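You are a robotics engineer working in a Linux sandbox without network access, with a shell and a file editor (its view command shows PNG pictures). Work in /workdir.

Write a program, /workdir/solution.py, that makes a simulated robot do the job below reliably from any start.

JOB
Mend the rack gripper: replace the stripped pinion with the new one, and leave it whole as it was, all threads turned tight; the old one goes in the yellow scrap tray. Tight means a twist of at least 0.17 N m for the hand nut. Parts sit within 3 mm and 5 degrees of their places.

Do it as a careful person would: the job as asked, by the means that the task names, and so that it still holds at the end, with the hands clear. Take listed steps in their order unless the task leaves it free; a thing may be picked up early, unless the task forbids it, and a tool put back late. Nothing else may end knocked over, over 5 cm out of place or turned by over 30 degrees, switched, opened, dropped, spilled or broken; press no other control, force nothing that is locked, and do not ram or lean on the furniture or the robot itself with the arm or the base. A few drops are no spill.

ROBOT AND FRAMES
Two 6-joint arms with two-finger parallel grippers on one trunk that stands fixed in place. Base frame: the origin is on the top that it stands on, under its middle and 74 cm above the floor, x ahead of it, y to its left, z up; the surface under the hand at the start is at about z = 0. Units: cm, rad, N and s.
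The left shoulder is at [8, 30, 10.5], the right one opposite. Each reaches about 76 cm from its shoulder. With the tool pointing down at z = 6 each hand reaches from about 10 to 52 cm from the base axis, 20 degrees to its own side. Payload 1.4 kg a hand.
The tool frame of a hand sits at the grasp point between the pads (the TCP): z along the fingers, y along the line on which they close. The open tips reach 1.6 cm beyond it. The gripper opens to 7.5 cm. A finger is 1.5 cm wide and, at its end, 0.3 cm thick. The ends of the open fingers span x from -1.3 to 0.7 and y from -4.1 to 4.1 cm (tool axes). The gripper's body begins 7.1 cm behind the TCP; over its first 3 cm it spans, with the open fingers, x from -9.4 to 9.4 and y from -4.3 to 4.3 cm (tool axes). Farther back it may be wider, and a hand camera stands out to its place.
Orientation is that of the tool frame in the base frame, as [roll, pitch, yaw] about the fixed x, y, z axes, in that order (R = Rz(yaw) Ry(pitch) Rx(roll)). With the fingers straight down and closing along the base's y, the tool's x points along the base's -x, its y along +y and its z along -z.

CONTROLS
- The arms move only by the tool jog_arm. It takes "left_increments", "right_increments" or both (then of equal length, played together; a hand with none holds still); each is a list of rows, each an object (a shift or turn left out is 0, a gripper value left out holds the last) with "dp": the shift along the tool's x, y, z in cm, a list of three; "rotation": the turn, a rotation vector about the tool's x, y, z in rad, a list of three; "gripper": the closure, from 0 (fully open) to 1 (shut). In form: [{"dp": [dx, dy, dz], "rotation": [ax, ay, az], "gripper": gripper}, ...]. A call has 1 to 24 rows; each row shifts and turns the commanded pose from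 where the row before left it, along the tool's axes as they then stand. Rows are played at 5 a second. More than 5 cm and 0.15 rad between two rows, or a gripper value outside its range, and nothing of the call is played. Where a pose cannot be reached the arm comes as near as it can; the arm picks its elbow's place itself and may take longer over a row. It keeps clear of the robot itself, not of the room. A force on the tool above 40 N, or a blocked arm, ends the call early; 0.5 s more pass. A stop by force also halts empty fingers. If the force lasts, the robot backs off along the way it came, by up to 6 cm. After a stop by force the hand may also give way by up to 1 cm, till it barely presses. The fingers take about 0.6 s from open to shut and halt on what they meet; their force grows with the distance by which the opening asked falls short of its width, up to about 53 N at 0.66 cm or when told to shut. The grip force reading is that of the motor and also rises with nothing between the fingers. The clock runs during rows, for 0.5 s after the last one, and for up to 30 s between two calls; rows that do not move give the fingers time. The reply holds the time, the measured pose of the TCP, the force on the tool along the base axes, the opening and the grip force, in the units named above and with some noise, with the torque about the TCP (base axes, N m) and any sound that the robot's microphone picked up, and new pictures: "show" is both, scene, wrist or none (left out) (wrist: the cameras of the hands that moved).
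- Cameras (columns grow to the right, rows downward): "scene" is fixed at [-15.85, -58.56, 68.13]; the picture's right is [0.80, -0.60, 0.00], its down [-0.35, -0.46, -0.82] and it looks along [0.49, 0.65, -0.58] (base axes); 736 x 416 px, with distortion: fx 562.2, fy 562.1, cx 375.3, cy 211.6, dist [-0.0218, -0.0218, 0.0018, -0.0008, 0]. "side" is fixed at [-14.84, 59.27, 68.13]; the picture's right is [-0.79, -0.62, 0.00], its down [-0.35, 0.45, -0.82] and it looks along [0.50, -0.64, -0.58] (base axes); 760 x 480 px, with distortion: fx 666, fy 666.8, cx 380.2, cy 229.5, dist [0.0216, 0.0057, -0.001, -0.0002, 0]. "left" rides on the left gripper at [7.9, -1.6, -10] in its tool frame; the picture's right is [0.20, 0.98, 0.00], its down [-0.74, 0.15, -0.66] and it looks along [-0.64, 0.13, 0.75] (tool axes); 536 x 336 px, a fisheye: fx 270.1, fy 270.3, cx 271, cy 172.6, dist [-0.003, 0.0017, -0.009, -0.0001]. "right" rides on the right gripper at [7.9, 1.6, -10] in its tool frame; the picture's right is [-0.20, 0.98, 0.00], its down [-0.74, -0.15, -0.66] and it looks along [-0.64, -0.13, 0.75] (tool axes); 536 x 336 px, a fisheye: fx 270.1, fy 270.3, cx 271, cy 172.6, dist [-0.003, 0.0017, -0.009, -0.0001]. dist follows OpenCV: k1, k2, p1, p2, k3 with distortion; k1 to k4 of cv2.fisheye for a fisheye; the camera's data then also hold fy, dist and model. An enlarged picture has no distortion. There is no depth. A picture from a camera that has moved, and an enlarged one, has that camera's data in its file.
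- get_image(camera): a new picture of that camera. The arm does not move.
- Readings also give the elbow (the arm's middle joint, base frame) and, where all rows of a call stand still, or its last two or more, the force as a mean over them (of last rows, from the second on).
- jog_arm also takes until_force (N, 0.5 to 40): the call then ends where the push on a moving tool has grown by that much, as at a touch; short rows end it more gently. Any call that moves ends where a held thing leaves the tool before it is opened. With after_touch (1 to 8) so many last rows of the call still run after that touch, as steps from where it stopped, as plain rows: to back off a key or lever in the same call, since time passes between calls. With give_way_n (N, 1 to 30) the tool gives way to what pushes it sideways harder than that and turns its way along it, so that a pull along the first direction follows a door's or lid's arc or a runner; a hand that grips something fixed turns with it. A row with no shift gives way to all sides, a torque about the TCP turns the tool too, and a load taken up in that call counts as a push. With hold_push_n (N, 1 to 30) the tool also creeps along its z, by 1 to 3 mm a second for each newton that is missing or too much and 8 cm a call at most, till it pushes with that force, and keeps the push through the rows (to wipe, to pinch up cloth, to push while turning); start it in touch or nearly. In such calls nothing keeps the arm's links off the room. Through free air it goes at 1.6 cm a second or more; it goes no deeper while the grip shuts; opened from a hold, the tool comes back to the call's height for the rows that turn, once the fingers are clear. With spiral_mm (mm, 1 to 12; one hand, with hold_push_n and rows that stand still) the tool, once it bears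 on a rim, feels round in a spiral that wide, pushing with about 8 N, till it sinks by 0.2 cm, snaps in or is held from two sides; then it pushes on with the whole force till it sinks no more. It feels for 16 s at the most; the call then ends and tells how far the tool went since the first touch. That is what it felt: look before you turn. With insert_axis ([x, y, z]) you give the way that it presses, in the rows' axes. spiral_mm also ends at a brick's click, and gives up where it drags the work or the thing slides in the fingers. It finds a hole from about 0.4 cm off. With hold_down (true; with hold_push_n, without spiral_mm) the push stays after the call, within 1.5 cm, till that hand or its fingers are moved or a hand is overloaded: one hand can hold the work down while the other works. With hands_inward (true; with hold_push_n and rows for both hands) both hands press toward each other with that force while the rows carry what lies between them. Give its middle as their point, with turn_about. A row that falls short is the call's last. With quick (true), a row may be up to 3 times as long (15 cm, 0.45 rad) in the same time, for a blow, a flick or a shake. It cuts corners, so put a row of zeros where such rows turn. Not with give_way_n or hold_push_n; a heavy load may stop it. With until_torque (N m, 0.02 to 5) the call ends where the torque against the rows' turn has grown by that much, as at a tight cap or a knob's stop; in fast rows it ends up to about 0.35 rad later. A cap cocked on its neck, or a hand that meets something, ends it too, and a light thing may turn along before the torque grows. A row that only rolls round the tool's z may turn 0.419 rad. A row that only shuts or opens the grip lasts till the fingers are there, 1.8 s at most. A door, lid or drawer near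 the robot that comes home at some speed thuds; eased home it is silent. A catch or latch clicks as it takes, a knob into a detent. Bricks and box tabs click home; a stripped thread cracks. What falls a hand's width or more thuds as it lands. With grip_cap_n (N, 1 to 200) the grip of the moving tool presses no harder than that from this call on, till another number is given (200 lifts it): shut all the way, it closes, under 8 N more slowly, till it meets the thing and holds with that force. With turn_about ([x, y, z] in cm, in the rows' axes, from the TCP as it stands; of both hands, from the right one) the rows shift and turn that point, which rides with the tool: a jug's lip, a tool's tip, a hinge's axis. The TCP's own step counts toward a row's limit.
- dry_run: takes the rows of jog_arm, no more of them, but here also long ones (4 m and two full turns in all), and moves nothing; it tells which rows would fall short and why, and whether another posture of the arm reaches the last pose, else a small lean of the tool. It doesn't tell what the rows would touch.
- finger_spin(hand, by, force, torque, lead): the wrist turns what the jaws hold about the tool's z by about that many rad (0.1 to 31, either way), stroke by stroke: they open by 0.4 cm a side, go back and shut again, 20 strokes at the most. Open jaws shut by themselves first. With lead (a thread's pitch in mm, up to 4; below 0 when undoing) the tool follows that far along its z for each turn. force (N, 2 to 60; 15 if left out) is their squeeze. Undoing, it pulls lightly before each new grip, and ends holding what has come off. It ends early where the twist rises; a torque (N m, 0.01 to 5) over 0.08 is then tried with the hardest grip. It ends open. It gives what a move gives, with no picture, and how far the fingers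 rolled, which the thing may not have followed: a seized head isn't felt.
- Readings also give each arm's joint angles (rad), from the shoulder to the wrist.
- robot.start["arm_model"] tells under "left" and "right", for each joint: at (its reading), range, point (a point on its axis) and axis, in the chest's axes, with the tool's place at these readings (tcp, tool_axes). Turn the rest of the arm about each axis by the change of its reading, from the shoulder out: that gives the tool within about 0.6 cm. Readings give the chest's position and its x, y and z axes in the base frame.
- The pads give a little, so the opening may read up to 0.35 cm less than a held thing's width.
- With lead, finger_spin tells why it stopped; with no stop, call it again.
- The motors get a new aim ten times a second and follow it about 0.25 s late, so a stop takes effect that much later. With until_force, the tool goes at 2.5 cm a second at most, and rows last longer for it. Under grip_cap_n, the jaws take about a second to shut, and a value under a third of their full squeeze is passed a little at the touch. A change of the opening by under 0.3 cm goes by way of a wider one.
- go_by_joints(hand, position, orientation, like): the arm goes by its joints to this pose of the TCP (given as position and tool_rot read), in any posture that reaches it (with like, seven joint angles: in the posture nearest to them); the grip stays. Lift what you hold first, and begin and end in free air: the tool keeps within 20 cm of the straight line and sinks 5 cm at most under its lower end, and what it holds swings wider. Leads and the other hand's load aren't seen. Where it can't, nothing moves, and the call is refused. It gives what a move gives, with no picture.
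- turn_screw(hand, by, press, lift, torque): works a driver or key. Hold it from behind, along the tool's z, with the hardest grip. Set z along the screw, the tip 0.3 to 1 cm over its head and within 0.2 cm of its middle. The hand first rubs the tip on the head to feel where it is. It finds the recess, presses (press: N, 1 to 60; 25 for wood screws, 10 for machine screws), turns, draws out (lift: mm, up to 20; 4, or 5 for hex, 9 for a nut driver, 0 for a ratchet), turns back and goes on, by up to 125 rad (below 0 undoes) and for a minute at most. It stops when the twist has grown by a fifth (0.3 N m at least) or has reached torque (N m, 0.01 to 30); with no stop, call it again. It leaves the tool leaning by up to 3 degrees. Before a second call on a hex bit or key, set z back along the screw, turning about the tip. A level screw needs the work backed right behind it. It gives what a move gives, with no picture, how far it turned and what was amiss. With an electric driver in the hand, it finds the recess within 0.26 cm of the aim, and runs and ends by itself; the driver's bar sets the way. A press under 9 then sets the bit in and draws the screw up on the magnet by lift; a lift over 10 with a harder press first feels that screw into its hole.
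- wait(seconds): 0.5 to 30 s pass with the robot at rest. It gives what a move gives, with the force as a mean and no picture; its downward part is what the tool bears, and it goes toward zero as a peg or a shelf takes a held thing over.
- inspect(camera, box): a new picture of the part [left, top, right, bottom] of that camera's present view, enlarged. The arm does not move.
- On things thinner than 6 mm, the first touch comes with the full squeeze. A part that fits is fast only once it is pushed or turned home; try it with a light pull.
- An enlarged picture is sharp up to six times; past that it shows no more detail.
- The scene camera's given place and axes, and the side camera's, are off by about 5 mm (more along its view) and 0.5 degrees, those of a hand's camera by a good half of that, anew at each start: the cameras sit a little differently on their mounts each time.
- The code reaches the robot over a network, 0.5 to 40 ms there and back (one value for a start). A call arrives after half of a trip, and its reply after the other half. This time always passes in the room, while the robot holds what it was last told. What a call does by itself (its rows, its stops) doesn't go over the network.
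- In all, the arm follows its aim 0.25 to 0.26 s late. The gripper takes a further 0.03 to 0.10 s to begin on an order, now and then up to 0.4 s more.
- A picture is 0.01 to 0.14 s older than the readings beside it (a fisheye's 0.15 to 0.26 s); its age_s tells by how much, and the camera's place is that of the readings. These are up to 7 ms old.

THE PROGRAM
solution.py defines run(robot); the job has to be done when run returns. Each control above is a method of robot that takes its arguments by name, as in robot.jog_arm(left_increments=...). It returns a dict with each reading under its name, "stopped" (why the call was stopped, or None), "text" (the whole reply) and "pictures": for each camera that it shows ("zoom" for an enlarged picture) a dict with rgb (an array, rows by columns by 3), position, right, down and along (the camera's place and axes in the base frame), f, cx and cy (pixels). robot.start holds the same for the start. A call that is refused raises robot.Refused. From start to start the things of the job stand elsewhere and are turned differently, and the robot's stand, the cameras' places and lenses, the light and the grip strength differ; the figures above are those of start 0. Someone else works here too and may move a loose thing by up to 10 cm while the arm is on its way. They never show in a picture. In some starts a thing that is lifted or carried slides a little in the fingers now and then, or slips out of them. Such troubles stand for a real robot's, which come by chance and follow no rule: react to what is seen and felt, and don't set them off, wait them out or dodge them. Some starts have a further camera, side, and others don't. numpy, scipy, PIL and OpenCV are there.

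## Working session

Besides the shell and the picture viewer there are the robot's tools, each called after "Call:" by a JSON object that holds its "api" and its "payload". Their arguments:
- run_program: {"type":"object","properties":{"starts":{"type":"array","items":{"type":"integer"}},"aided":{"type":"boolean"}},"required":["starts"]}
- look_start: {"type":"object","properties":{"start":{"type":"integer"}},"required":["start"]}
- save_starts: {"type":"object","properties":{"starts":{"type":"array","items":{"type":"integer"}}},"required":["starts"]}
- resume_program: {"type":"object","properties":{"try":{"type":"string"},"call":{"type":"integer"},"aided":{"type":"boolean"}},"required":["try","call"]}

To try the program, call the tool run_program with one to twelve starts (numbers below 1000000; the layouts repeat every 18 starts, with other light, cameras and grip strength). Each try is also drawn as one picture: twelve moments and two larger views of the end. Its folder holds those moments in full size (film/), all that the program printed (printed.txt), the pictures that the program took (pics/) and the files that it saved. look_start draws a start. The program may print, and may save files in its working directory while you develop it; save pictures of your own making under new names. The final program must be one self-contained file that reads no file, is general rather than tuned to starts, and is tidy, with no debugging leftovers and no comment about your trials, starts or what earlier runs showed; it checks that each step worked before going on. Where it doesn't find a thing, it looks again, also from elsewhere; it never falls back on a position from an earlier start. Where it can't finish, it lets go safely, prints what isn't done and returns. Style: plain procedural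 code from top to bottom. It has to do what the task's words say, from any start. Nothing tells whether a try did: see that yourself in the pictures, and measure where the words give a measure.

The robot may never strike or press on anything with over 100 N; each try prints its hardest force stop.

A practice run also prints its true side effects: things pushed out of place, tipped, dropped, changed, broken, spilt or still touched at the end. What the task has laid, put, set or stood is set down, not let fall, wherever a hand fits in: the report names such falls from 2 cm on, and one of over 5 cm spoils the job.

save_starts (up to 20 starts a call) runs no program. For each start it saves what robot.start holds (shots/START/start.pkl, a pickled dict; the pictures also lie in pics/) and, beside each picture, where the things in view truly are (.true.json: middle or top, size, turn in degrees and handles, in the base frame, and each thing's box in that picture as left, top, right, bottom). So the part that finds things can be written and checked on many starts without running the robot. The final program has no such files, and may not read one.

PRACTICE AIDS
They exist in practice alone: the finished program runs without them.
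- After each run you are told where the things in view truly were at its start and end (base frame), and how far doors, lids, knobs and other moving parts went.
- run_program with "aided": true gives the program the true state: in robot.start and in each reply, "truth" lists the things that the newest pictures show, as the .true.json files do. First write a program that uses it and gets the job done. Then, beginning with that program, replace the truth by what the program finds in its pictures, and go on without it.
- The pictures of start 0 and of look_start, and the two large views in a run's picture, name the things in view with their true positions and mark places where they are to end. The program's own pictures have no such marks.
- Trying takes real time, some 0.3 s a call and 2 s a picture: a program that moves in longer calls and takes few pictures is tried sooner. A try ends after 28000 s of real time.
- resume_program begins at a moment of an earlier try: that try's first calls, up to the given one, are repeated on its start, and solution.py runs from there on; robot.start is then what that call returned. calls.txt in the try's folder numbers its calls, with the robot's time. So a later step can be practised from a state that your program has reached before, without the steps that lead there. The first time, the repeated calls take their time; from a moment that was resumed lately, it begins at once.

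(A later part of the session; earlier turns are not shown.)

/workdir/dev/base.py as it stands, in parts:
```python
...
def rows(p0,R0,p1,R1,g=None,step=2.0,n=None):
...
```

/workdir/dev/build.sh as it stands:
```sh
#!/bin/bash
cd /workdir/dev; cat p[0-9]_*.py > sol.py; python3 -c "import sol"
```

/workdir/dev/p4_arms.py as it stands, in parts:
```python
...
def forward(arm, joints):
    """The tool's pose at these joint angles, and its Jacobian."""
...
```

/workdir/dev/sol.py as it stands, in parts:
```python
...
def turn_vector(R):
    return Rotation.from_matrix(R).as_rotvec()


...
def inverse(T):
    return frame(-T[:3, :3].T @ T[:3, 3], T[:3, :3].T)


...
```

```bash
cd /workdir; cat dev/p4_arms.py dev/p5_ways.py
```

```text
# ---------------------------------------------------------------- arms

def tool_reading(reply, hand):
    return frame(reply[hand + "_position"], Rotation.from_euler("xyz", reply[hand + "_tool_rot"]).as_matrix())


def new_arm(start, hand):
    """An arm's model and state.

    "joints" and "aim" are in the motors' terms; the true joint angles differ from theirs by "offsets". "mount" is
    the camera's pose in the tool's frame, and "hold" that of the "held" part.
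    """
    model = start["arm_model"][hand]
    chest = frame(start["chest position"], nearest_rotation(np.array(start["chest axes"]).T))
    axes = np.array(model["axis"])[JOINTS] @ chest[:3, :3].T
    arm = {"hand": hand, "rest": np.array(model["at"])[JOINTS], "range": np.array(model["range"])[JOINTS],
           "axes": axes / length(axes)[:, None], "pivots": carry(chest, np.array(model["point"])[JOINTS]),
           "tool": chest @ frame(model["tcp"], nearest_rotation(np.array(model["tool_axes"]).T)),
           "offsets": np.zeros(6), "mount": inverse(tool_reading(start, hand)) @ camera_pose(start["pictures"][hand]),
           "held": None, "hold": None, "calibrated": False}
    note_reply(arm, start)
    start_afresh(arm)
    return arm


def start_afresh(arm):
    arm.update(aim=forward(arm, arm["joints"])[0], meant=arm["joints"], drag=np.zeros(6))


def note_reply(arm, reply):
    hand = arm["hand"]
    joints = np.array(reply[hand + "_joint angles"])[JOINTS]
    finer = solve_joints(arm, tool_reading(reply, hand), joints)
    arm.update(joints=joints if finer is None else finer, opening=reply[hand + "_opening"])
    return reply


def forward(arm, joints):
    """The tool's pose at these joint angles, and its Jacobian."""
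    T, axes, pivots = np.eye(4), [], []
    for axis, pivot, R in zip(arm["axes"], arm["pivots"], turn(arm["axes"] * (joints - arm["rest"])[:, None])):
        axes.append(T[:3, :3] @ axis)
        pivots.append(carry(T, pivot))
        T = T @ frame(pivot - R @ pivot, R)
    T = T @ arm["tool"]
    return T, np.c_[np.cross(axes, T[:3, 3] - pivots), axes].T


def polar(arm, position):
    """The distance and bearing of a place from the arm's base."""
    x, y = position[:2] - arm["pivots"][0, :2]
    return np.hypot(x, y), np.arctan2(y, x)


def solve_joints(arm, T, joints=None):
    """Joint angles, elbow up, that put the tool at T; None if it is out of reach."""
    if joints is None:
        bearing = polar(arm, carry(T @ inverse(arm["tool"]), arm["pivots"][5]))[1]
        joints = np.array([bearing * np.sign(arm["axes"][0, 2]), 0.3, 1.6, 1.2, np.pi / 2,
                           wrap(heading(T) - bearing) * np.sign(arm["axes"][5, 2])])
    for _ in range(14):
        pose, J = forward(arm, joints)
        miss = difference(T, pose)
        if np.abs(miss).max() < 2e-4:
            return joints
        step = np.linalg.lstsq(J, miss, rcond=None)[0]
        joints = joints + step * min(1, 0.5 / np.abs(step).max())
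    return None


def true_pose(arm):
    return forward(arm, arm["joints"] + arm["offsets"])[0]


def meant_pose(arm):
    return forward(arm, arm["meant"] + arm["offsets"])[0]


def joints_for(arm, T, margin=0.04):
    """The motors' angles that truly put the tool at T; None if they cannot."""
    joints = solve_joints(arm, T)
    if joints is None:
        return None
    joints = joints - arm["offsets"]
    return joints if np.all((joints > arm["range"][:, 0] + margin) & (joints < arm["range"][:, 1] - margin)) else None


def leaning_joints(arm, T):
    """The motors' angles for T, with the fingers leaning outward as far as the wrist needs it."""
    bearing, angle = polar(arm, T[:3, 3])[1], 0
    while angle < 1:
        joints = solve_joints(arm, displaced(T, angle * np.array([0, 0, 0, np.sin(bearing), -np.cos(bearing), 0])))
        excess = 0.15 if joints is None else joints[3] - arm["offsets"][3] - arm["range"][3, 1] + 0.02
        if excess <= 0:
            return np.clip(joints - arm["offsets"], arm["range"][:, 0] + 0.015, arm["range"][:, 1] - 0.015)
        angle += 0.6 * excess + 0.004
    raise Trouble(f"the {arm['hand']} hand cannot reach {np.round(T[:3, 3], 1)}")


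def play(robot, arm, way, opening=None, **options):
    """Lead the motors through a list of joint angles, one row for each, aiming ahead of each joint's friction.

    With an opening, the fingers go to it first. Notices when a held part has left the fingers.
    """
    rows = [] if opening is None else [{"gripper": 1 - opening / 7.5}]
    for joints in way:
        arm["drag"] = np.clip(arm["drag"] + (joints - arm["meant"]) / 0.003, -1, 1)
        arm["meant"] = joints
        aimed = np.clip(joints + arm["drag"] * FRICTION, arm["range"][:, 0] + 0.014, arm["range"][:, 1] - 0.014)
        step = inverse(arm["aim"]) @ forward(arm, aimed)[0]
        rows.append({"dp": step[:3, 3].tolist(), "rotation": turn_vector(step[:3, :3]).tolist()})
        arm["aim"] = arm["aim"] @ step
    for first in range(0, len(rows), 24):
        reply = note_reply(arm, robot.jog_arm(**{arm["hand"] + "_increments": rows[first:first + 24]},
                                              quick=True, **options))
        if reply["stopped"]:
            start_afresh(arm)
        part = arm["held"]
        if part and arm["opening"] < part["squeezed"] + 0.25:
            part.update(pose=true_pose(arm) @ arm["hold"], lost=True)
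            arm["held"] = None
            raise Trouble(f"the {part['name']} slipped out of the fingers")
        if reply["stopped"]:
            if "until_torque" in options:
                break
            raise Trouble(f"the {arm['hand']} arm was stopped: {reply['stopped']}")
    return reply


def correct_aim(arm, share):
    """In free air the motors' place tells where their aim lies; the next rows make up for its error."""
    told = forward(arm, arm["joints"] + arm["drag"] * FRICTION)[0]
    arm["aim"] = displaced(arm["aim"], share * difference(told, arm["aim"]))


def straight(arm, here, T, step):
    """Joint angles along the straight way between two true poses."""
    change = difference(T, here)
    count = int(max(length(change[:3]) / step, length(change[3:]) / 0.15)) + 1
    return [leaning_joints(arm, displaced(here, change * (k + 1) / count)) for k in range(count)]


def glide(robot, arm, T, step=0.4):
    way = straight(arm, meant_pose(arm), T, step)
    return play(robot, arm, way + way[-1:])


def shift_up(robot, arm, height, step=0.4):
    return glide(robot, arm, raised(meant_pose(arm), height), step)


def set_opening(robot, arm, opening, **options):
    return play(robot, arm, [], opening, **options)


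def held_up(arm):
    """How far the tool stays above the place that it is sent to."""
    return true_pose(arm)[2, 3] - meant_pose(arm)[2, 3]


# ---------------------------------------------------------------- ways through the room

def part_points(part):
    return carry(part["pose"], part["outline"])


def cell_index(points):
    return np.clip(np.round((points[..., :2] - GRID[0, 0]) / CELL).astype(int), 0, np.array(GRID.shape[:2]) - 1)


def ground(room, without=()):
    """How high things stand over each cell. Where no bare table was seen, a slope is taken to rise from its edge."""
    H, known = room["housing"], room["bare"].copy()
    blocks = [(H, (5.6, 8.6), 0.8), (H, (4.5, 7.7), DECK)]
    for side, shift in zip((1, -1), room["racks"]):
        blocks += [(H @ frame([side * STUD_X, 0, 0]), (0.4, 0.4), STUD_TOP),
                   (H @ frame([0, side * (FINGER_Y + shift), 0]), (0.9, 0.75), RACK_TOP)]
    heights = np.zeros(known.shape, np.float32)
    for T, half, top in blocks:
        heights = np.maximum(heights, top * footprint(GRID, T, half))
    posts = [((0, 0), 5.6, 5), ((0, 0), 3.2, 40)] + [(arm["pivots"][0, :2], 5, 40) for arm in room["arms"].values()]
    for middle, radius, top in posts:
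        heights = np.maximum(heights, top * (length(GRID - middle) < radius))
    if room["tray"] is not None:
        away = length(GRID - room["tray"][:2, 3])
        heights = np.maximum(heights, np.where(away < 3.8, 0.4, 3.0) * (away < 8))
    for part in room["parts"]:
        if part["pose"] is not None and not part["lost"] and all(arm["held"] is not part for arm in room["arms"].values()):
            points = part_points(part)
            under = np.zeros(known.shape, np.uint8)
            cv2.fillConvexPoly(under, cv2.convexHull(cell_index(points)[:, ::-1].astype(np.int32)), 1)
            known |= widened(under, 1.2) > 0
            if all(part is not other for other in without):
                heights = np.maximum(heights, points[:, 2].max() * under)
    known |= widened(heights, 1.2) > 0
    slope = 1.4 * CELL * (cv2.distanceTransform((~known).astype(np.uint8), cv2.DIST_L2, 3) - 1)
    return np.maximum(heights, slope).astype(np.float32)


def widened(heights, margin):
    size = 2 * round(margin / CELL) + 1
    return cv2.dilate(heights, cv2.getStructuringElement(cv2.MORPH_ELLIPSE, (size, size)))


def depth_into(heights, T, points):
    """By how much a pose has to rise for the points, given in its axes, to lie above the heights."""
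    points = carry(T, points)
    return (heights[tuple(cell_index(points).T)] - points[:, 2]).max()


def best_pose(room, arm, poses, opening, part, need=0.4):
    """Of these tool poses, the one within reach that leaves the hand most room and its camera a clear view."""
    heights = ground(room, [part])
    wider = {margin: widened(heights, margin) for margin in (0.4, 0.8, 1.6, 2.4)}
    points = np.r_[hand_points(opening), np.linspace([2.5, 0, -1.5], arm["mount"][:3, 3], 8)]
    rated = []
    for T in poses:
        margin = max([0] + [m for m in wider if depth_into(wider[m], T, points) < 0.02])
        roll = abs(wrap(heading(T) - polar(arm, T[:3, 3])[1]))
        turning = abs(wrap(heading(T) - heading(meant_pose(arm))))
        if margin >= need:
            rated.append((0.35 * roll + 0.5 * turning - margin, T))
    for _, T in sorted(rated, key=lambda pair: pair[0]):
        if joints_for(arm, T) is not None and joints_for(arm, raised(T, 3.2), 0.02) is not None:
            return T
    return None


def swing(arm, T, timing):
    """Poses from the present one to T that swing round the arm's base; timing below 1 turns the hand early."""
    ends = []
    for pose in (meant_pose(arm), T):
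        radius, bearing = polar(arm, pose[:3, 3])
        tilt = turn_vector(inverse(downward([0, 0, 0], heading(pose)))[:3, :3] @ pose[:3, :3])
        ends.append(np.array([radius, bearing, wrap(heading(pose) - bearing), pose[2, 3], *tilt]))
    change = np.abs(ends[1] - ends[0])
    count = int(max(np.hypot(change[0], change[1] * max(ends[0][0], ends[1][0])), 10 * length(change[[2, 4, 5]]))) + 2
    poses = []
    for share in np.linspace(0, 1, count):
        radius, bearing, _, height, *tilt = ends[0] + share * (ends[1] - ends[0])
        roll = ends[0][2] + np.clip(2 * share - timing if timing in (0, 1) else share, 0, 1) * (ends[1][2] - ends[0][2])
        place = arm["pivots"][0, :2] + radius * np.array([np.cos(bearing), np.sin(bearing)])
        poses.append(downward([*place, height], bearing + roll) @ frame(rotation=turn(tilt)))
    return poses


def way_to(room, arm, T):
    """Joint angles that take the hand up, over whatever stands in its way, and down to T."""
    here = meant_pose(arm)
    change = difference(T, here)
    if length(change[:2]) < 1.5 and length(change[3:]) < 0.3:
        return straight(arm, here, T, 1.5)
    heights = np.maximum(widened(ground(room), 0.8), 2) + 1
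    points = hand_points(arm["opening"])
    if arm["held"]:
        points = np.r_[points, carry(arm["hold"], arm["held"]["outline"])]
    routes = []
    for timing in (0.5, 0, 1):
        poses = swing(arm, T, timing)
        levels = np.array([pose[2, 3] + depth_into(heights, pose, points) for pose in poses])
        routes.append((levels.max() + 0.3 * (timing != 0.5), poses, maximum_filter1d(levels, 7)))
    top, poses, levels = min(routes, key=lambda route: route[0])
    if top > 26:
        raise Trouble(f"the {arm['hand']} hand has no clear way to {np.round(T[:3, 3], 1)}")
    levels = np.maximum(levels, np.minimum(here[2, 3], T[2, 3]))
    levels = np.minimum(np.maximum.accumulate(np.maximum(levels, here[2, 3] - np.arange(len(levels)))),
                        np.maximum.accumulate(np.maximum(levels[::-1], T[2, 3] - np.arange(len(levels))))[::-1])
    poses = [raised(pose, level - pose[2, 3]) for pose, level in zip(poses, levels)]
    way = straight(arm, here, poses[0], 2)
    way.append(way[-1])
    for before, after in zip(poses[::2], poses[2::2] + poses[-1:]):
        steps = int(max(length(difference(after, before)[:3]) / 3.5, length(difference(after, before)[3:]) / 0.3)) + 1
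        way += [leaning_joints(arm, displaced(before, difference(after, before) * (k + 1) / steps)) for k in range(steps)]
    return way + way[-1:] + straight(arm, poses[-1], T, 2)


def travel(robot, room, arm, T):
    way = way_to(room, arm, T)
    play(robot, arm, way + way[-1:])
    correct_aim(arm, 0.7)


def arrive(robot, room, arm, T):
    """Go to the true pose T and come down onto it with every joint from the same side each time."""
    joints = leaning_joints(arm, T)
    fall = np.linalg.solve(forward(arm, joints)[1], [0, 0, 1, 0, 0, 0])
    sway = np.array([0.012, 0, 0, 0, -0.022, 0.022])
    landing = [joints + height * fall + share * sway
               for height, share in ((0.7, 1), (0.7, 1), (0.55, 0.6), (0.35, 0.25), (0.15, 0), (0, 0), (0, 0), (0, 0))]
    play(robot, arm, way_to(room, arm, raised(T, 0.7))[:-1] + landing)
    correct_aim(arm, 0.8)


def rest_pose(arm):
    return downward(arm["pivots"][0] * [1, 1.05, 0] + [19, 0, 15], 0)


def withdraw(robot, room, arm):
    if length(meant_pose(arm)[:3, 3] - rest_pose(arm)[:3, 3]) > 3:
        travel(robot, room, arm, rest_pose(arm))


def go_to_look(robot, room, arm, place, swerve=0.0):
    """Hold the hand high, so that its camera sees the place beyond the fingertips."""
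    radius, bearing = polar(arm, place)
    stand = np.clip(radius - 4, 20, 32)
    bearing = np.clip(bearing + swerve, -1.3, 1.3)
    position = np.array([*(arm["pivots"][0, :2] + stand * np.array([np.cos(bearing), np.sin(bearing)])), 15.5])
    back = position + [-8 * np.cos(bearing), -8 * np.sin(bearing), 10]
    yaw = bearing + np.clip(wrap(np.arctan2(*(place[:2] - back[:2])[::-1]) - bearing), -1.8, 1.8)
    tilt = np.clip(np.arctan2(length(place[:2] - back[:2]), 25) - 0.45, 0, 0.5)
    travel(robot, room, arm, downward(position, yaw) @ frame(rotation=turn([0, -tilt, 0])))
```

```bash
cd /workdir; cat dev/p6_looking.py dev/p7_finding.py
```

```text
# ---------------------------------------------------------------- looking

def view(robot, room, camera, points=None):
    """A new picture; with points, one that is enlarged to take them in. Its screens are solids that hide things."""
    picture = dict(room["cameras"][camera], screens=[])
    arm = room["arms"].get(camera)
    if arm:
        tool = true_pose(arm)
        picture.update(pose=tool @ arm["mount"], screens=placed(tool, finger_shape(arm["opening"]))[1])
    if points is None:
        picture["rgb"] = robot.get_image(camera=camera)["pictures"][camera]["rgb"]
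        if not arm or arm["calibrated"]:
            room["bare"] |= cv2.erode(plan_view(picture, "table", 0), np.ones((3, 3), np.uint8)) > 0.9
    else:
        size, pixels = np.array(picture["rgb"].shape[1::-1]), project(picture, points)
        low = np.clip(pixels.min(0), 0, size - 24)
        box = [int(v) for v in (*low, *np.clip(pixels.max(0), low + 24, size))]
        zoom = robot.inspect(camera=camera, box=box)["pictures"]["zoom"]
        picture = {**{key: picture[key] for key in ("pose", "screens", "green")},
                   **{key: zoom[key] for key in ("rgb", "f", "cx", "cy")}}
    return dict(picture, tones=255 * np.sqrt(picture["rgb"].astype(np.float32) / 255))


def around(points, margin):
    return (points[:, None] + block((-margin, margin), (-margin, margin), [0])).reshape(-1, 3)


def rack_pose(side, shift):
    return upright([0, side * shift, 0], (side < 0) * np.pi)


def housing_shape(room):
    edges, solids = joined([body_shape()] + [placed(rack_pose(*rack), rack_shape()) for rack in zip((1, -1), room["racks"])])
    for part in room["parts"]:
        if part["seated"]:
            solids += placed(inverse(room["housing"]) @ part["pose"], part["shape"])[1]
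    return edges, solids


def fit_housing(robot, room, camera, span, yaws=(0,)):
    """An enlarged picture of the housing, where it seems to stand in it, and the fit's quality."""
    H = room["housing"]
    picture = view(robot, room, camera, around(carry(H, block((-4.5, 4.5), (-7, 7), (4, 8))), span / 2))
    guesses = [H @ upright([0, 0, 0], yaw) for yaw in yaws]
    T, quality = find_shape(picture, guesses, housing_shape(room), span, [1.5, 1.5, 1.5, 0.06, 0.06, 0.1])
    if span > 1:
        T, quality = find_shape(picture, [T], housing_shape(room), 0.5, [1, 1, 1, 0.06, 0.06, 0.06])
    return picture, T, quality


def take_bearings(robot, room, arm, span=0.6):
    """Tell from a picture of the housing where the hand truly is; returns the picture."""
    for span in (span, 3):
        picture, T, quality = fit_housing(robot, room, arm["hand"], span)
        mend = room["housing"] @ inverse(T)
        joints = solve_joints(arm, mend @ true_pose(arm), arm["joints"])
        if quality > 0.5 and joints is not None:
            arm["offsets"] = joints - arm["joints"]
            return dict(picture, pose=mend @ picture["pose"], screens=[carry(mend, s) for s in picture["screens"]])
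    raise Trouble(f"the {arm['hand']} hand's camera does not make out the housing")


def measure_racks(room, picture):
    """How far each rack's finger stands outward of the place in rack_shape."""
    edges, solids = housing_shape(room)
    picture = dict(picture, screens=picture["screens"] + [carry(room["housing"], s) for s in solids[:5] + solids[9:]])
    for k, side in enumerate((1, -1)):
        guesses = [room["housing"] @ rack_pose(side, shift) for shift in np.arange(-2, 0.9, 0.07)]
        T = best_guesses(picture, guesses, rack_shape(), 0)[0]
        T, quality = fit_shape(picture, T, rack_shape(), [0.02, 0.3, 0.01, 0.001, 0.001, 0.001], (4, 3, 2.5))
        if quality > 0.35:
            room["racks"][k] = side * (inverse(room["housing"]) @ T)[1, 3]


def calibrate_camera(robot, room, arm):
    """Find where the camera sits on the hand from the look of the open fingers."""
    edges = finger_shape(7.5)[0]
    for yaw in (0, 0.9, -0.9, 1.6, -1.6):
        glide(robot, arm, downward(rest_pose(arm)[:3, 3], yaw), 2.5)
        tool = true_pose(arm)
        picture = dict(view(robot, room, arm["hand"], carry(tool, block([0.7], (-4.6, 4.6), (2.5, -2)))), screens=[])
        T, quality = find_shape(picture, [tool], (edges, []), 0.9, [0.4, 0.4, 0.4, 0.006, 0.006, 0.006])
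        if quality > 0.75:
            arm["mount"] = inverse(T) @ picture["pose"]
            return
    raise Trouble(f"the {arm['hand']} hand's camera does not make out its fingers")


def calibrate_arm(robot, room, arm, first):
    """Fit the joints' offsets, and for the first arm the housing's place too, to several views of the housing."""
    H, views = room["housing"], []
    go_to_look(robot, room, arm, H[:3, 3])
    for roll in (None, 1.2, -1.2, 0) if first else [None]:
        if roll is not None:
            arrive(robot, room, arm, downward(H[:3, 3] + [0, 0, 13], polar(arm, H[:3, 3])[1] + roll))
        _, T, quality = fit_housing(robot, room, arm["hand"], 1.2 if views else 4, (0,) if views else (0, -0.1, 0.1))
        if quality > 0.5:
            views.append((arm["joints"], inverse(T) @ true_pose(arm)))
        if not views:
            raise Trouble(f"the {arm['hand']} hand's camera does not make out the housing")

        def misfit(x):
            seen = [difference(H @ upright([*x[:2], 0], x[2]) @ tool, forward(arm, joints + x[3:])[0])
                    for joints, tool in views]
            return np.r_[np.ravel(seen / np.repeat([0.08, 0.006], 3)), x[:3] / [0.8, 0.8, 0.08] * (1 if first else 1000),
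                         x[3:] / 0.025]

        x = least_squares(misfit, np.zeros(9)).x
        move = H @ upright([*x[:2], 0], x[2]) @ inverse(room["housing"])
        for part in room["parts"]:
            if part["seated"]:
                part["pose"] = move @ part["pose"]
        room["housing"], arm["offsets"] = move @ room["housing"], x[3:]
    arm["calibrated"] = True


def sight_part(robot, room, camera, part, span):
    """Look closely at a part that should stand upright near its noted pose, and note where it does."""
    pose = part["pose"]
    picture = view(robot, room, camera, around(part_points(part), span + 0.2))
    yaws = [0]
    if part["period"] and span > 0.6:
        yaws = np.linspace(-0.19, 0.19, 7)
    T, quality = find_shape(picture, [pose @ upright([0, 0, 0], yaw) for yaw in yaws], part["shape"], span,
                            [1, 1, 0.4, 0.012, 0.012, 0.2])
    if quality < (0.45 if part["colour"] == "brown" else 0.6):
        return False
    part["pose"] = upright(T[:3, 3], heading(T))
    return True


def check_hold(robot, room, arm):
    """Measure how the part lies in the fingers."""
    part, tool = arm["held"], true_pose(arm)
    picture = view(robot, room, arm["hand"], around(carry(tool @ arm["hold"], part["outline"]), 0.4))
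    T, quality = find_shape(picture, [tool @ arm["hold"]], part["shape"], 0.6, [0.3, 0.3, 0.3, 0.03, 0.03, 0.05])
    if quality < 0.55:
        guesses = [tool @ frame([0, 0, 1], turn([0, tilt, 0])) @ frame([0, 0, slide - 1]) @ arm["hold"]
                   for tilt in np.linspace(-0.45, 0.45, 7) for slide in (0, 0.4)]
        T, quality = find_shape(picture, guesses, part["shape"], 0.8, [0.4, 0.4, 0.4, 0.1, 0.1, 0.1], 4)
    if quality < 0.45:
        return False
    arm["hold"] = inverse(tool) @ T
    return True


# ---------------------------------------------------------------- finding things

def fixed_pictures(robot, room):
    return {camera: view(robot, room, camera) for camera in room["cameras"] if camera not in room["arms"]}


def pictures_from_everywhere(robot, room, near):
    """Yields cameras and their pictures: the fixed ones, then the hands' from more and more places around near."""
    yield from fixed_pictures(robot, room).items()
    for x, y in ((0, 0), (0, 14), (0, -14), (-14, 0), (8, 0), (0, 32), (0, -32), (-18, 22), (-18, -22)):
        place = np.array([near[0] + x, near[1] + y, 0])
        arm = min(room["arms"].values(), key=lambda arm: polar(arm, place)[0])
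        if room["housing"] is not None:
            make_ready(robot, room, arm)
        go_to_look(robot, room, arm, place)
        yield arm["hand"], view(robot, room, arm["hand"])
        yield from fixed_pictures(robot, room).items()


def find_housing(robot, room):
    for camera, picture in pictures_from_everywhere(robot, room, (26, 0)):
        score, pose = spot(picture, "red")[0]
        if score > 0.12:
            room["housing"] = pose
            _, T, quality = fit_housing(robot, room, camera, 2, (0, -0.08, 0.08))
            if quality > 0.4:
                room["housing"] = upright([*pose[:2, 3], 0], wrap(heading(T), np.pi))
                return
            room["housing"] = None
    raise Trouble("the gripper is nowhere to be seen")


def find_tray(robot, room):
    room["tray"] = None
    for _, picture in pictures_from_everywhere(robot, room, (26, -20)):
        radius, pose = spot_tray(picture)
        if radius > 3.2:
            room["tray"] = pose
            return
    raise Trouble("the yellow tray is nowhere to be seen")


def recognise(robot, room, camera, picture, part):
    """Try the places in this picture where the part may stand; notes its pose if one of them bears a closer look."""
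    others = [other["pose"][:2, 3] for other in room["parts"]
              if other is not part and other["colour"] == part["colour"] and not other["lost"]]
    for score, pose in spot(picture, part["colour"]):
        if score > 0.25 and all(length(pose[:2, 3] - place) > 2.2 for place in others):
            trial = dict(part, pose=pose)
            if sight_part(robot, room, camera, trial, 1.2):
                part.update(pose=upright([*trial["pose"][:2, 3], 0], heading(trial["pose"])), lost=False)
                return True
    return False


def find_part(robot, room, part):
    near = room["housing"] if part["pose"] is None else part["pose"]
    for camera, picture in pictures_from_everywhere(robot, room, near[:2, 3]):
        if recognise(robot, room, camera, picture, part):
            return
    raise Trouble(f"the {part['name']} is nowhere to be seen")


def keep_track(robot, room):
    """Note it if someone has moved the tray or a part that stands on the table."""
    for camera, picture in fixed_pictures(robot, room).items():
        radius, pose = spot_tray(picture)
        if room["tray"] is not None and radius > 4.2 and length(pose[:2, 3] - room["tray"][:2, 3]) > 3:
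            room["tray"] = pose
        for part in room["parts"]:
            if part["colour"] == "white" and not part["seated"] and not part["lost"]:
                score, pose = spot(picture, "white")[0]
                if score > 0.75 and length(pose[:2, 3] - part["pose"][:2, 3]) > 3:
                    recognise(robot, room, camera, picture, part)


def make_ready(robot, room, arm):
    for other in room["arms"].values():
        if other is not arm:
            withdraw(robot, room, other)
    if not arm["calibrated"]:
        calibrate_arm(robot, room, arm, not any(other["calibrated"] for other in room["arms"].values()))
```

```bash
cd /workdir; cat dev/p8_handling.py dev/p9_job.py
```

```text
# ---------------------------------------------------------------- handling parts

def grasp_for(room, arm, part, pose, need=0.4):
    """The best tool pose for taking a part that stands upright at pose; None if the arm has none."""
    yaws = (0, np.pi) if part["colour"] == "tinted" else YAWS
    grasps = [pose @ downward([0, 0, part["grip"] + TIP], yaw) for yaw in yaws]
    return best_pose(room, arm, grasps, part["width"] + 1, part, 0 if part["seated"] and pose is part["pose"] else need)


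def free_spot(room, part, arms):
    """A bare place near the housing where each of the arms can set the part down and take it again."""
    H = room["housing"]
    spare = CELL * cv2.distanceTransform(((ground(room, [part]) == 0) & room["bare"]).astype(np.uint8), cv2.DIST_L2, 5)
    cells = GRID[::4, ::4][spare[::4, ::4] > part["radius"] + 2.6]
    costs = length(cells - H[:2, 3] + [5, 0])
    for arm in arms:
        radii = length(cells - arm["pivots"][0, :2])
        costs += 3 * np.maximum(radii - 34, 0) + 3 * np.maximum(19 - radii, 0)
    for cell in cells[np.argsort(costs)[:40]]:
        pose = upright([*cell, 0], heading(H))
        if all(grasp_for(room, arm, part, pose, 1.6) is not None for arm in arms):
            return pose
    raise Trouble(f"there is no free place for the {part['name']}")


def hover_over(robot, room, arm, part, choose):
    """Bring the open fingers exactly over a part; choose gives the grasp. Returns it, or None if the part is gone."""
    set_opening(robot, arm, part["width"] + (1 if part["colour"] == "tinted" else 1.3))
    for attempt in range(5):
        grasp = choose()
        if grasp is None:
            return None
        hover = raised(grasp, part["height"] - part["grip"] + (1.6 if part["colour"] == "tinted" else 0.7))
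        before = part["pose"]
        arrive(robot, room, arm, hover)
        if part["seated"]:
            take_bearings(robot, room, arm, 0.6 if attempt else 1.5)
        elif not sight_part(robot, room, arm["hand"], part, 0.5 if attempt else 2):
            part["lost"] = True
            return None
        move = part["pose"] @ inverse(before)
        if part["colour"] != "tinted":
            move = frame(part["pose"][:3, 3] - before[:3, 3])
        miss = difference(move @ hover, true_pose(arm))
        if length(miss[:2]) < 0.1 + 0.03 * attempt and abs(miss[2]) < 0.3 and abs(miss[5]) < 0.025:
            return move @ grasp
    raise Trouble(f"the hand does not settle over the {part['name']}")


def squeeze(robot, arm, part):
    part["squeezed"] = part["width"] - 0.7
    set_opening(robot, arm, part["squeezed"])
    if abs(arm["opening"] - part["width"] - 0.05) > 0.3:
        raise Trouble(f"the fingers have no proper hold of the {part['name']}")


def note_held(arm, part):
    hold = inverse(true_pose(arm)) @ part["pose"]
    arm.update(held=part, hold=frame([0, -hold[1, 3], 0]) @ hold)
    part["seated"] = False


def pick_up(robot, room, arm, part):
    make_ready(robot, room, arm)
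    grasp = hover_over(robot, room, arm, part, lambda: grasp_for(room, arm, part, part["pose"]))
    if grasp is None:
        return False
    glide(robot, arm, grasp)
    if held_up(arm) > 0.45:
        part["lost"] = not part["seated"]
        raise Trouble(f"the fingers met something on their way down to the {part['name']}")
    squeeze(robot, arm, part)
    lift = STUD_TOP + 0.7 - part["pose"][2, 3] if part["seated"] else 0.8
    note_held(arm, part)
    shift_up(robot, arm, lift)
    return True


def let_go(robot, arm):
    part = arm["held"]
    shift_up(robot, arm, np.clip(held_up(arm) - 0.05, 0, 1))
    part["pose"], arm["held"] = true_pose(arm) @ arm["hold"], None
    set_opening(robot, arm, min(arm["opening"] + 1, 7.5))
    shift_up(robot, arm, max(part_points(part)[:, 2].max() + 0.8 + TIP - meant_pose(arm)[2, 3], 0), 0.8)


def placing_for(room, arm, goal, yaws, need=0.4):
    poses = [goal @ upright([0, 0, 0], yaw) @ inverse(arm["hold"]) for yaw in yaws]
    tool = best_pose(room, arm, poses, arm["opening"] + 1, arm["held"], need)
    if tool is None:
        raise Trouble(f"the {arm['hand']} hand cannot bring the {arm['held']['name']} to its place")
    return tool


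def set_down(robot, room, arm, goal):
    """Lower the held part till it stands at goal, let it go and see that it stays."""
    part, tool = arm["held"], placing_for(room, arm, goal, YAWS)
    travel(robot, room, arm, raised(tool, 1))
    shift_up(robot, arm, -1.25, 0.3)
    for _ in range(4):
        if held_up(arm) < 0.17:
            shift_up(robot, arm, -0.25)
    let_go(robot, arm)
    part["pose"] = upright(part["pose"][:3, 3], heading(part["pose"]))
    part["lost"] = not sight_part(robot, room, arm["hand"], part, 0.8)
    if part["lost"]:
        raise Trouble(f"the {part['name']} does not stand where it was set down")


def take(robot, room, part, arms):
    """Get the part into one of these arms, by way of the other arm and the table if need be; returns that arm."""
    for _ in range(6):
        if part["lost"]:
            find_part(robot, room, part)
        able = [arm for arm in arms + list(room["arms"].values()) if grasp_for(room, arm, part, part["pose"]) is not None]
        if not able:
            raise Trouble(f"neither hand can get at the {part['name']}")
        if any(able[0] is arm for arm in arms):
            if pick_up(robot, room, able[0], part):
                return able[0]
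        else:
            halfway = free_spot(room, part, [able[0], arms[0]])
            if pick_up(robot, room, able[0], part):
                set_down(robot, room, able[0], halfway)
    raise Trouble(f"the {part['name']} cannot be picked up")


def press_home(robot, arm, tool, entries):
    """Lower the held part to the tool pose, pausing where it has entered by a little; tells whether it got there."""
    for height in entries:
        glide(robot, arm, raised(tool, height - 0.55), 0.25)
        if held_up(arm) > 0.35:
            return False
    glide(robot, arm, raised(tool, -0.3), 0.3)
    return true_pose(arm)[2, 3] < tool[2, 3] + 0.25


def seat(robot, room, arm, goal, entries):
    """Put the held part on its pin or studs. It meets them with its foot at the heights of entries."""
    part, entries = arm["held"], np.subtract(entries, goal[2, 3])
    yaws = (0, np.pi) if part["colour"] == "tinted" else YAWS
    for nudge in ((0, 0, 0), (0, 0, 0), (0.12, 0, 0.04), (-0.12, 0, -0.04), (0, 0.12, 0), (0, -0.12, 0)):
        aimed = goal @ upright([*nudge[:2], 0], nudge[2] * (part["colour"] == "white"))
        for attempt in range(5):
            arrive(robot, room, arm, raised(placing_for(room, arm, aimed, yaws, 0), entries[0] + 0.5))
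            take_bearings(robot, room, arm)
            if not check_hold(robot, room, arm):
                raise Trouble(f"the {part['name']} does not lie right in the fingers")
            tool = placing_for(room, arm, aimed, yaws, 0)
            miss = difference(raised(tool, entries[0] + 0.5), true_pose(arm))
            if length(miss[:2]) < 0.06 + 0.015 * attempt and length(miss[3:]) < 0.02 + 0.005 * attempt:
                break
        if press_home(robot, arm, tool, entries):
            return
        glide(robot, arm, raised(tool, entries[0] + 0.7))
    raise Trouble(f"the {part['name']} does not go into its place")


# ---------------------------------------------------------------- threads

def stroke_ends(arm, place):
    """The yaws between which the hand can turn about this place in one stroke."""
    yaws = polar(arm, place)[1] + np.arange(-2.3, 2.31, 0.08)
    stops = np.flatnonzero([True] + [joints_for(arm, downward(place, yaw), 0.05) is None for yaw in yaws] + [True])
    widest = np.diff(stops).argmax()
    if stops[widest + 1] - stops[widest] < 8:
        raise Trouble(f"the {arm['hand']} hand cannot turn at the stud")
    return yaws[stops[widest]], yaws[stops[widest + 1] - 2]


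def stroke(robot, arm, place, yaw, opening, step=0.36, **options):
    """Set the fingers, then turn about the upright line through the place, ending there at this yaw."""
    here = meant_pose(arm)
    first = polar(arm, place)[1] + wrap(heading(here) - polar(arm, place)[1])
    shares = np.cumsum(np.r_[0.35, np.ones(int(abs(yaw - first) / step)), 0.35])
    way = [leaning_joints(arm, downward(here[:3, 3] + share * (place - here[:3, 3]), first + share * (yaw - first)))
           for share in shares / shares[-1]]
    return play(robot, arm, way, opening, **options)


def nut_grasp(nut):
    return nut["pose"][:3, 3] + [0, 0, nut["grip"] + TIP]


def comes_off(robot, arm):
    """Pull lightly on the nut; tells whether it follows."""
    before = true_pose(arm)[2, 3]
    shift_up(robot, arm, 0.6, 0.3)
    return true_pose(arm)[2, 3] - before > 0.25


def get_to_nut(robot, room, arm, nut):
    """Lower the open fingers around a nut on its stud; returns the ends of a stroke."""
    make_ready(robot, room, arm)
    ends = stroke_ends(arm, nut_grasp(nut) + [0, 0, 1.5])
    yaw = np.clip(heading(room["housing"]), ends[0] + 0.2, ends[1] - 0.2)
    glide(robot, arm, hover_over(robot, room, arm, nut, lambda: downward(nut_grasp(nut), yaw)), 0.5)
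    if held_up(arm) > 0.45:
        raise Trouble(f"the fingers met something on their way down to the {nut['name']}")
    return ends


def unscrew(robot, room, arm, nut):
    """Turn a nut off its stud; ends holding it above the stud."""
    first, last = get_to_nut(robot, room, arm, nut)
    top = DECK + 0.8 + THREAD_LENGTH
    for _ in range(int(60 / (last - first))):
        stroke(robot, arm, nut_grasp(nut), first, nut["width"] + 1.3)
        correct_aim(arm, 0.5)
        nut["pose"] = raised(nut["pose"], min(THREAD_LEAD * (last - first), top - nut["pose"][2, 3]))
        nut["squeezed"] = nut["width"] - 0.7
        stroke(robot, arm, nut_grasp(nut), last, nut["squeezed"])
        if arm["opening"] < nut["width"] - 0.3:
            raise Trouble(f"the fingers have no proper hold of the {nut['name']}")
        if nut["pose"][2, 3] > top - 0.05:
            hold = inverse(true_pose(arm)) @ upright([*true_pose(arm)[:2, 3], nut["pose"][2, 3]])
            if comes_off(robot, arm):
                arm.update(held=nut, hold=hold)
                nut["seated"] = False
                shift_up(robot, arm, 1)
                return
            shift_up(robot, arm, -0.6, 0.6)
    raise Trouble(f"the {nut['name']} does not come off")


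# ---------------------------------------------------------------- the job

def new_room(start):
    return {"arms": {hand: new_arm(start, hand) for hand in ("left", "right")},
            "cameras": {name: dict(picture, pose=camera_pose(picture), green=table_colour(picture))
                        for name, picture in start["pictures"].items()},
            "bare": np.zeros(GRID.shape[:2], bool), "housing": None, "racks": [0.0, 0.0], "tray": None, "parts": []}


def survey(robot, room):
    """Calibrate the hands and find the things of the job."""
    for arm in room["arms"].values():
        calibrate_camera(robot, room, arm)
    find_housing(robot, room)
    H = room["housing"]
    room["parts"] = [dict(new_part(name, colour), pose=H @ frame([x, 0, z]), seated=True) for name, colour, x, z in (
        ("near nut", "blue", -STUD_X, DECK + 0.8), ("far nut", "blue", STUD_X, DECK + 0.8),
        ("cover", "tinted", 0, DECK), ("stripped pinion", "brown", 0, FLOOR))]
    room["parts"].append(dict(new_part("new pinion", "white"), lost=True))
    room["worker"] = arm = min(room["arms"].values(), key=lambda arm: polar(arm, H[:3, 3])[0])
    find_tray(robot, room)
    find_part(robot, room, room["parts"][4])
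    make_ready(robot, room, arm)
    view(robot, room, arm["hand"])
    measure_racks(room, take_bearings(robot, room, arm))
    room["rack places"] = list(room["racks"])


def take_off(robot, room, part):
    """Take a nut or the cover off the housing and set it down on the table."""
    arm = room["worker"]
    keep_track(robot, room)
    place = free_spot(room, part, [arm])
    if part["seated"] and part["colour"] == "blue":
        unscrew(robot, room, arm, part)
    else:
        take(robot, room, part, [arm])
    set_down(robot, room, arm, place)


def scrap(robot, room, part):
    keep_track(robot, room)
    able = [arm for arm in sorted(room["arms"].values(), key=lambda arm: polar(arm, part["pose"][:3, 3])[0])
            if grasp_for(room, arm, part, room["tray"]) is not None]
    if not able:
        raise Trouble("neither hand reaches into the tray")
    arm = take(robot, room, part, able)
    for _ in range(3):
        travel(robot, room, arm, raised(placing_for(room, arm, room["tray"], YAWS), 7))
        radius, pose = spot_tray(view(robot, room, arm["hand"]))
        if radius < 1.5:
            break
        room["tray"] = pose
        if radius > 3.4:
            return set_down(robot, room, arm, pose)
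    room["tray"] = None
    raise Trouble("the tray is not where it was")


def fit_pinion(robot, room, part):
    arm = take(robot, room, part, [room["worker"]])
    goal = room["housing"] @ upright([0, 0, FLOOR], np.mean(room["racks"]) / PITCH_RADIUS)
    seat(robot, room, arm, goal, (PIN_TOP, DECK))
    let_go(robot, arm)
    part.update(pose=goal, seated=True)


def fit_cover(robot, room, part):
    arm = take(robot, room, part, [room["worker"]])
    goal = room["housing"] @ frame([0, 0, DECK])
    seat(robot, room, arm, goal, (STUD_TOP, FLOOR + 2.4))
    let_go(robot, arm)
    part.update(pose=goal, seated=True)


def start_nut(robot, room, nut, x):
    arm = take(robot, room, nut, [room["worker"]])
    goal = room["housing"] @ frame([x, 0, DECK + 0.8 + THREAD_LENGTH])
    seat(robot, room, arm, goal, [STUD_TOP])
    let_go(robot, arm)
    nut.update(pose=goal, seated=True)
```

```bash
cd /workdir; bash dev/build.sh; cat dev/dbg.py; nproc; free -g
```

```text
import sys,pickle,os; sys.path.insert(0,'/workdir/dev')
import sol
from sol import *
np.set_printoptions(precision=2,suppress=True,linewidth=200)
def show(d): return np.r_[d[:3],np.degrees(d[3:6])]
def overlay(pic,T,shape,im=None,k=2,col=None):
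    if im is None: im=cv2.resize(pic['rgb'][:,:,::-1],None,fx=k,fy=k,interpolation=cv2.INTER_CUBIC)
    e=visible_edges(pic,T,shape)
    if len(e):
        px,n=edge_pixels(pic,T,e);off,s=nearest_edges(pic,px,n,3)
        for u,o,g in zip(px,off,s):cv2.circle(im,(int(u[0]*k+k/2),int(u[1]*k+k/2)),2,col or((0,255,0) if abs(o)<1.2 and g>1.8 else (255,0,255)),-1)
    return im
def truth(r,names=('hand nut','gear cover','stripped pinion','new pinion','finger rack')):
    return '; '.join(f"{t['name']} {t['centre']} y{t['yaw']} t{t['tilt']}" for t in r.get('truth',[]) if t['name'] in names)
2
               total        used        free      shared  buff/cache   available
Mem:               3           0           3           0           0           3
Swap:              0           0           0
```

Call:
{"api": "run_program", "payload": {"starts": [13], "aided": true}}

```text
start 13: the program ran to its end; ended at 15 s after 16 calls; force stops 0; side effects: none; picture: runs/013_start13/film.png
truly, at the start (base frame, cm): finger rack middle [29.7, 6.8, 7.0], turned -90.0 degrees; finger rack middle [28.3, 3.2, 7.0], turned 90.0 degrees; new pinion middle [29.1, 23.7, 1.2], turned -11.0 degrees; gear cover middle [29.0, 5.0, 5.6], turned -90.0 degrees; hand nut middle [25.7, 5.0, 6.6], turned -90.0 degrees; hand nut middle [32.3, 5.0, 6.6], turned -90.0 degrees; stripped pinion middle [29.0, 5.0, 5.3], turned -90.0 degrees; yellow scrap tray top [18.9, -17.3, 0.4], turned -75.0 degrees; scrap tray middle [18.9, -17.3, 1.5], turned -75.0 degrees; gripper housing middle [29.0, 5.0, 3.6], turned -90.0 degrees; parts bin middle [62.0, -47.0, 6.3], turned -94.0 degrees; leaflet middle [62.6, -2.1, 13.3], turned -88.0 degrees; steel parts dish middle [63.0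, 55.0, 2.1], turned -90.0 degrees
truly, at the end (base frame, cm): finger rack middle [29.7, 6.8, 7.0], turned -90.0 degrees; finger rack middle [28.3, 3.2, 7.0], turned 90.0 degrees; new pinion middle [29.1, 23.7, 1.2], turned -11.0 degrees; gear cover middle [29.0, 5.0, 5.6], turned -90.0 degrees; hand nut middle [25.7, 5.0, 6.6], turned -90.0 degrees; hand nut middle [32.3, 5.0, 6.6], turned -90.0 degrees; stripped pinion middle [29.0, 5.0, 5.3], turned -90.0 degrees; yellow scrap tray top [18.9, -17.3, 0.4], turned -75.0 degrees; gripper housing middle [29.0, 5.0, 3.6], turned -90.0 degrees; scrap tray middle [18.9, -17.3, 1.5], turned -75.0 degrees; leaflet middle [62.6, -2.1, 13.3], turned -88.0 degrees; parts bin middle [62.0, -47.0, 6.3], turned -94.0 degrees
atmul
  return frame(-T[:3, :3].T @ T[:3, 3], T[:3, :3].T)
/workdir/dev/sol.py:540: RuntimeWarning: invalid value encountered in matmul
  step = inverse(arm["aim"]) @ forward(arm, aimed)[0]
  r = _umath_linalg.det(a, signature=signature)
error 16 15.4 real 26
Traceback (most recent call last):
  File "solution.py", line 6, in run
    sol.survey(robot,room);keep(room,'survey')
    ~~~~~~~~~~^^^^^^^^^^^^
  File "/workdir/dev/sol.py", line 1222, in survey
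    make_ready(robot, room, arm)
    ~~~~~~~~~~^^^^^^^^^^^^^^^^^^
  File "/workdir/dev/sol.py", line 972, in make_ready
    calibrate_arm(robot, room, arm, not any(other["calibrated"] for other in room["arms"].values()))
    ~~~~~~~~~~~~~^^^^^^^^^^^^^^^^^^^^^^^^^^^^^^^^^^^^^^^^^^^^^^^^^^^^^^^^^^^^^^^^^^^^^^^^^^^^^^^^^^^
  File "/workdir/dev/log.py", line 27, in g
    r=f(*a,**k)
  File "/workdir/dev/sol.py", line 839, in calibrate_arm
    arrive(robot, room, arm, downward(H[:3, 3] + [0, 0, 13], polar(arm, H[:3, 3])[1] + roll))
    ~~~~~~^^^^^^^^^^^^^^^^^^^^^^^^^^^^^^^^^^^^^^^^^^^^^^^^^^^^^^^^^^^^^^^^^^^^^^^^^^^^^^^^^^^
  File "/workdir/dev/log.py", line 27, in g
    r=f(*a,**k)
  File "/workdir/dev/sol.py", line 720, in arrive
    play(robot, arm, way_to(room, arm, raised(T, 0.7))[:-1] + landing)
    ~~~~^^^^^^^^^^^^^^^^^^^^^^^^^^^^^^^^^^^^^^^^^^^^^^^^^^^^^^^^^^^^^^
  File "/workdir/dev/sol.py", line 541, in play
    rows.append({"dp": step[:3, 3].tolist(), "rotation": turn_vector(step[:3, :3]).tolist()})
                                                         ~~~~~~~~~~~^^^^^^^^^^^^^^
  File "/workdir/dev/sol.py", line 46, in turn_vector
    return Rotation.from_matrix(R).as_rotvec()
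           ~~~~~~~~~~~~~~~~~~~~^^^
  File "scipy/spatial/transform/_rotation.pyx", line 1159, in scipy.spatial.transform._rotation.Rotation.from_matrix
numpy.linalg.LinAlgError: SVD did not converge
```

```bash
cd /workdir; python3 - <<'E'
import re
p='dev/p4_arms.py';s=open(p).read()
s=s.replace('''        step = inverse(arm["aim"]) @ forward(arm, aimed)[0]
        rows.append({"dp": step[:3, 3].tolist(), "rotation": turn_vector(step[:3, :3]).tolist()})
        arm["aim"] = arm["aim"] @ step
''','''        before, arm["aim"] = arm["aim"], forward(arm, aimed)[0]
        step = inverse(before) @ arm["aim"]
        rows.append({"dp": step[:3, 3].tolist(), "rotation": turn_vector(step[:3, :3]).tolist()})
''')
open(p,'w').write(s)
E
bash dev/build.sh; cat runs/013_start13/log.txt
```

```text
  1     2     glide left [25.   31.52 15.  ] y-0.0 t0.0 err [ 0.12 -0.05  0.17 -0.09 -0.11  0.09] F[2.1, -0.4, -0.6] Mz0.04 o7.5 g0.1
  2     2 mount q0.99 [ 0.13  0.21 -0.24 -0.12 -0.19 -0.1 ]
  3     4     glide right [ 25.   -31.48  15.  ] y-0.0 t0.0 err [ 0.07 -0.06  0.01 -0.21 -0.06 -0.02] F[1.4, 0.4, 0.2] Mz-0.01 o7.5 g0.0
  4     4 mount q0.99 [ 0.23 -0.14  0.01  0.09  0.14 -0.01]
  7     4 housing q0.84 [28.4  4.   0. ] y0.6 t0.0
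  9     4   tray spot 2.8 [ 17.4 -22.    0.4] y-0.0 t0.0
  9     4   tray spot 5.9 [ 19.  -17.8   0.4] y-0.0 t0.0
  9     4 tray [ 19.  -17.8   0.4] y-0.0 t0.0 [18.9, -17.3, 1.5] y-75 t0
 12     4   sight scene new pinion True q0.97 [28.54 22.94 -1.04] y2.8 t0.0 true [29.1, 23.7, 1.2] y-11 t0
 13    11     travel left [25.79  7.03 15.5 ] y-49.3 t0.0 err [-0.03  0.13 -0.19  0.45  0.27  0.14]
 15    15     arrive left [28.4  4.  13. ] y19.5 t0.0 err [ 0.14 -0.12  0.25 -0.3  -0.25 -0.22]
 16    15 ===== error real 26
```

Call:
{"api": "run_program", "payload": {"starts": [13], "aided": true}}

```text
start 13: the program ran to its end; ended at 223 s after 104 calls; force stops 0; side effects: grp cover is still touched; picture: runs/014_start13/film.png
truly, at the start (base frame, cm): finger rack middle [29.7, 6.8, 7.0], turned -90.0 degrees; finger rack middle [28.3, 3.2, 7.0], turned 90.0 degrees; new pinion middle [29.1, 23.7, 1.2], turned -11.0 degrees; gear cover middle [29.0, 5.0, 5.6], turned -90.0 degrees; hand nut middle [25.7, 5.0, 6.6], turned -90.0 degrees; hand nut middle [32.3, 5.0, 6.6], turned -90.0 degrees; stripped pinion middle [29.0, 5.0, 5.3], turned -90.0 degrees; yellow scrap tray top [18.9, -17.3, 0.4], turned -75.0 degrees; scrap tray middle [18.9, -17.3, 1.5], turned -75.0 degrees; gripper housing middle [29.0, 5.0, 3.6], turned -90.0 degrees; parts bin middle [62.0, -47.0, 6.3], turned -94.0 degrees; leaflet middle [62.6, -2.1, 13.3], turned -88.0 degrees; steel parts dish middle [63.0, 55.0, 2.1], turned -90.0 degrees
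truly, at the end (base frame, cm): finger rack middle [29.8, 7.0, 7.0], turned -90.0 degrees; finger rack middle [28.3, 3.0, 7.0], turned 90.0 degrees; new pinion middle [29.1, 23.7, 1.2], turned -11.0 degrees; gear cover middle [28.9, 5.2, 8.0], turned -90.0 degrees; hand nut middle [18.3, 4.5, 0.7], turned 117.0 degrees; hand nut middle [17.9, 11.1, 0.7], turned -133.0 degrees; stripped pinion middle [29.0, 5.0, 5.3], turned -81.0 degrees; yellow scrap tray top [18.9, -17.3, 0.4], turned -75.0 degrees; gripper housing middle [29.0, 5.0, 3.6], turned -90.0 degrees; scrap tray middle [18.9, -17.3, 1.5], turned -75.0 degrees; leaflet middle [62.6, -2.1, 13.3], turned -88.0 degrees; parts bin middle [62.0, -47.0, 6.3], turned -94.0 degrees
survey 22 25.5 real 46
near nut 54 108.6 real 205
far nut 93 205.0 real 379
error 104 222.6 real 401
Traceback (most recent call last):
  File "solution.py", line 8, in run
    for p in(near,far,cover):sol.take_off(robot,room,p);keep(room,p['name'])
                             ~~~~~~~~~~~~^^^^^^^^^^^^^^
  File "/workdir/dev/sol.py", line 1237, in take_off
    set_down(robot, room, arm, place)
    ~~~~~~~~^^^^^^^^^^^^^^^^^^^^^^^^^
  File "/workdir/dev/sol.py", line 1071, in set_down
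    part, tool = arm["held"], placing_for(room, arm, goal, YAWS)
                              ~~~~~~~~~~~^^^^^^^^^^^^^^^^^^^^^^^
  File "/workdir/dev/sol.py", line 1065, in placing_for
    raise Trouble(f"the {arm['hand']} hand cannot bring the {arm['held']['name']} to its place")
sol.Trouble: the left hand cannot bring the cover to its place
```

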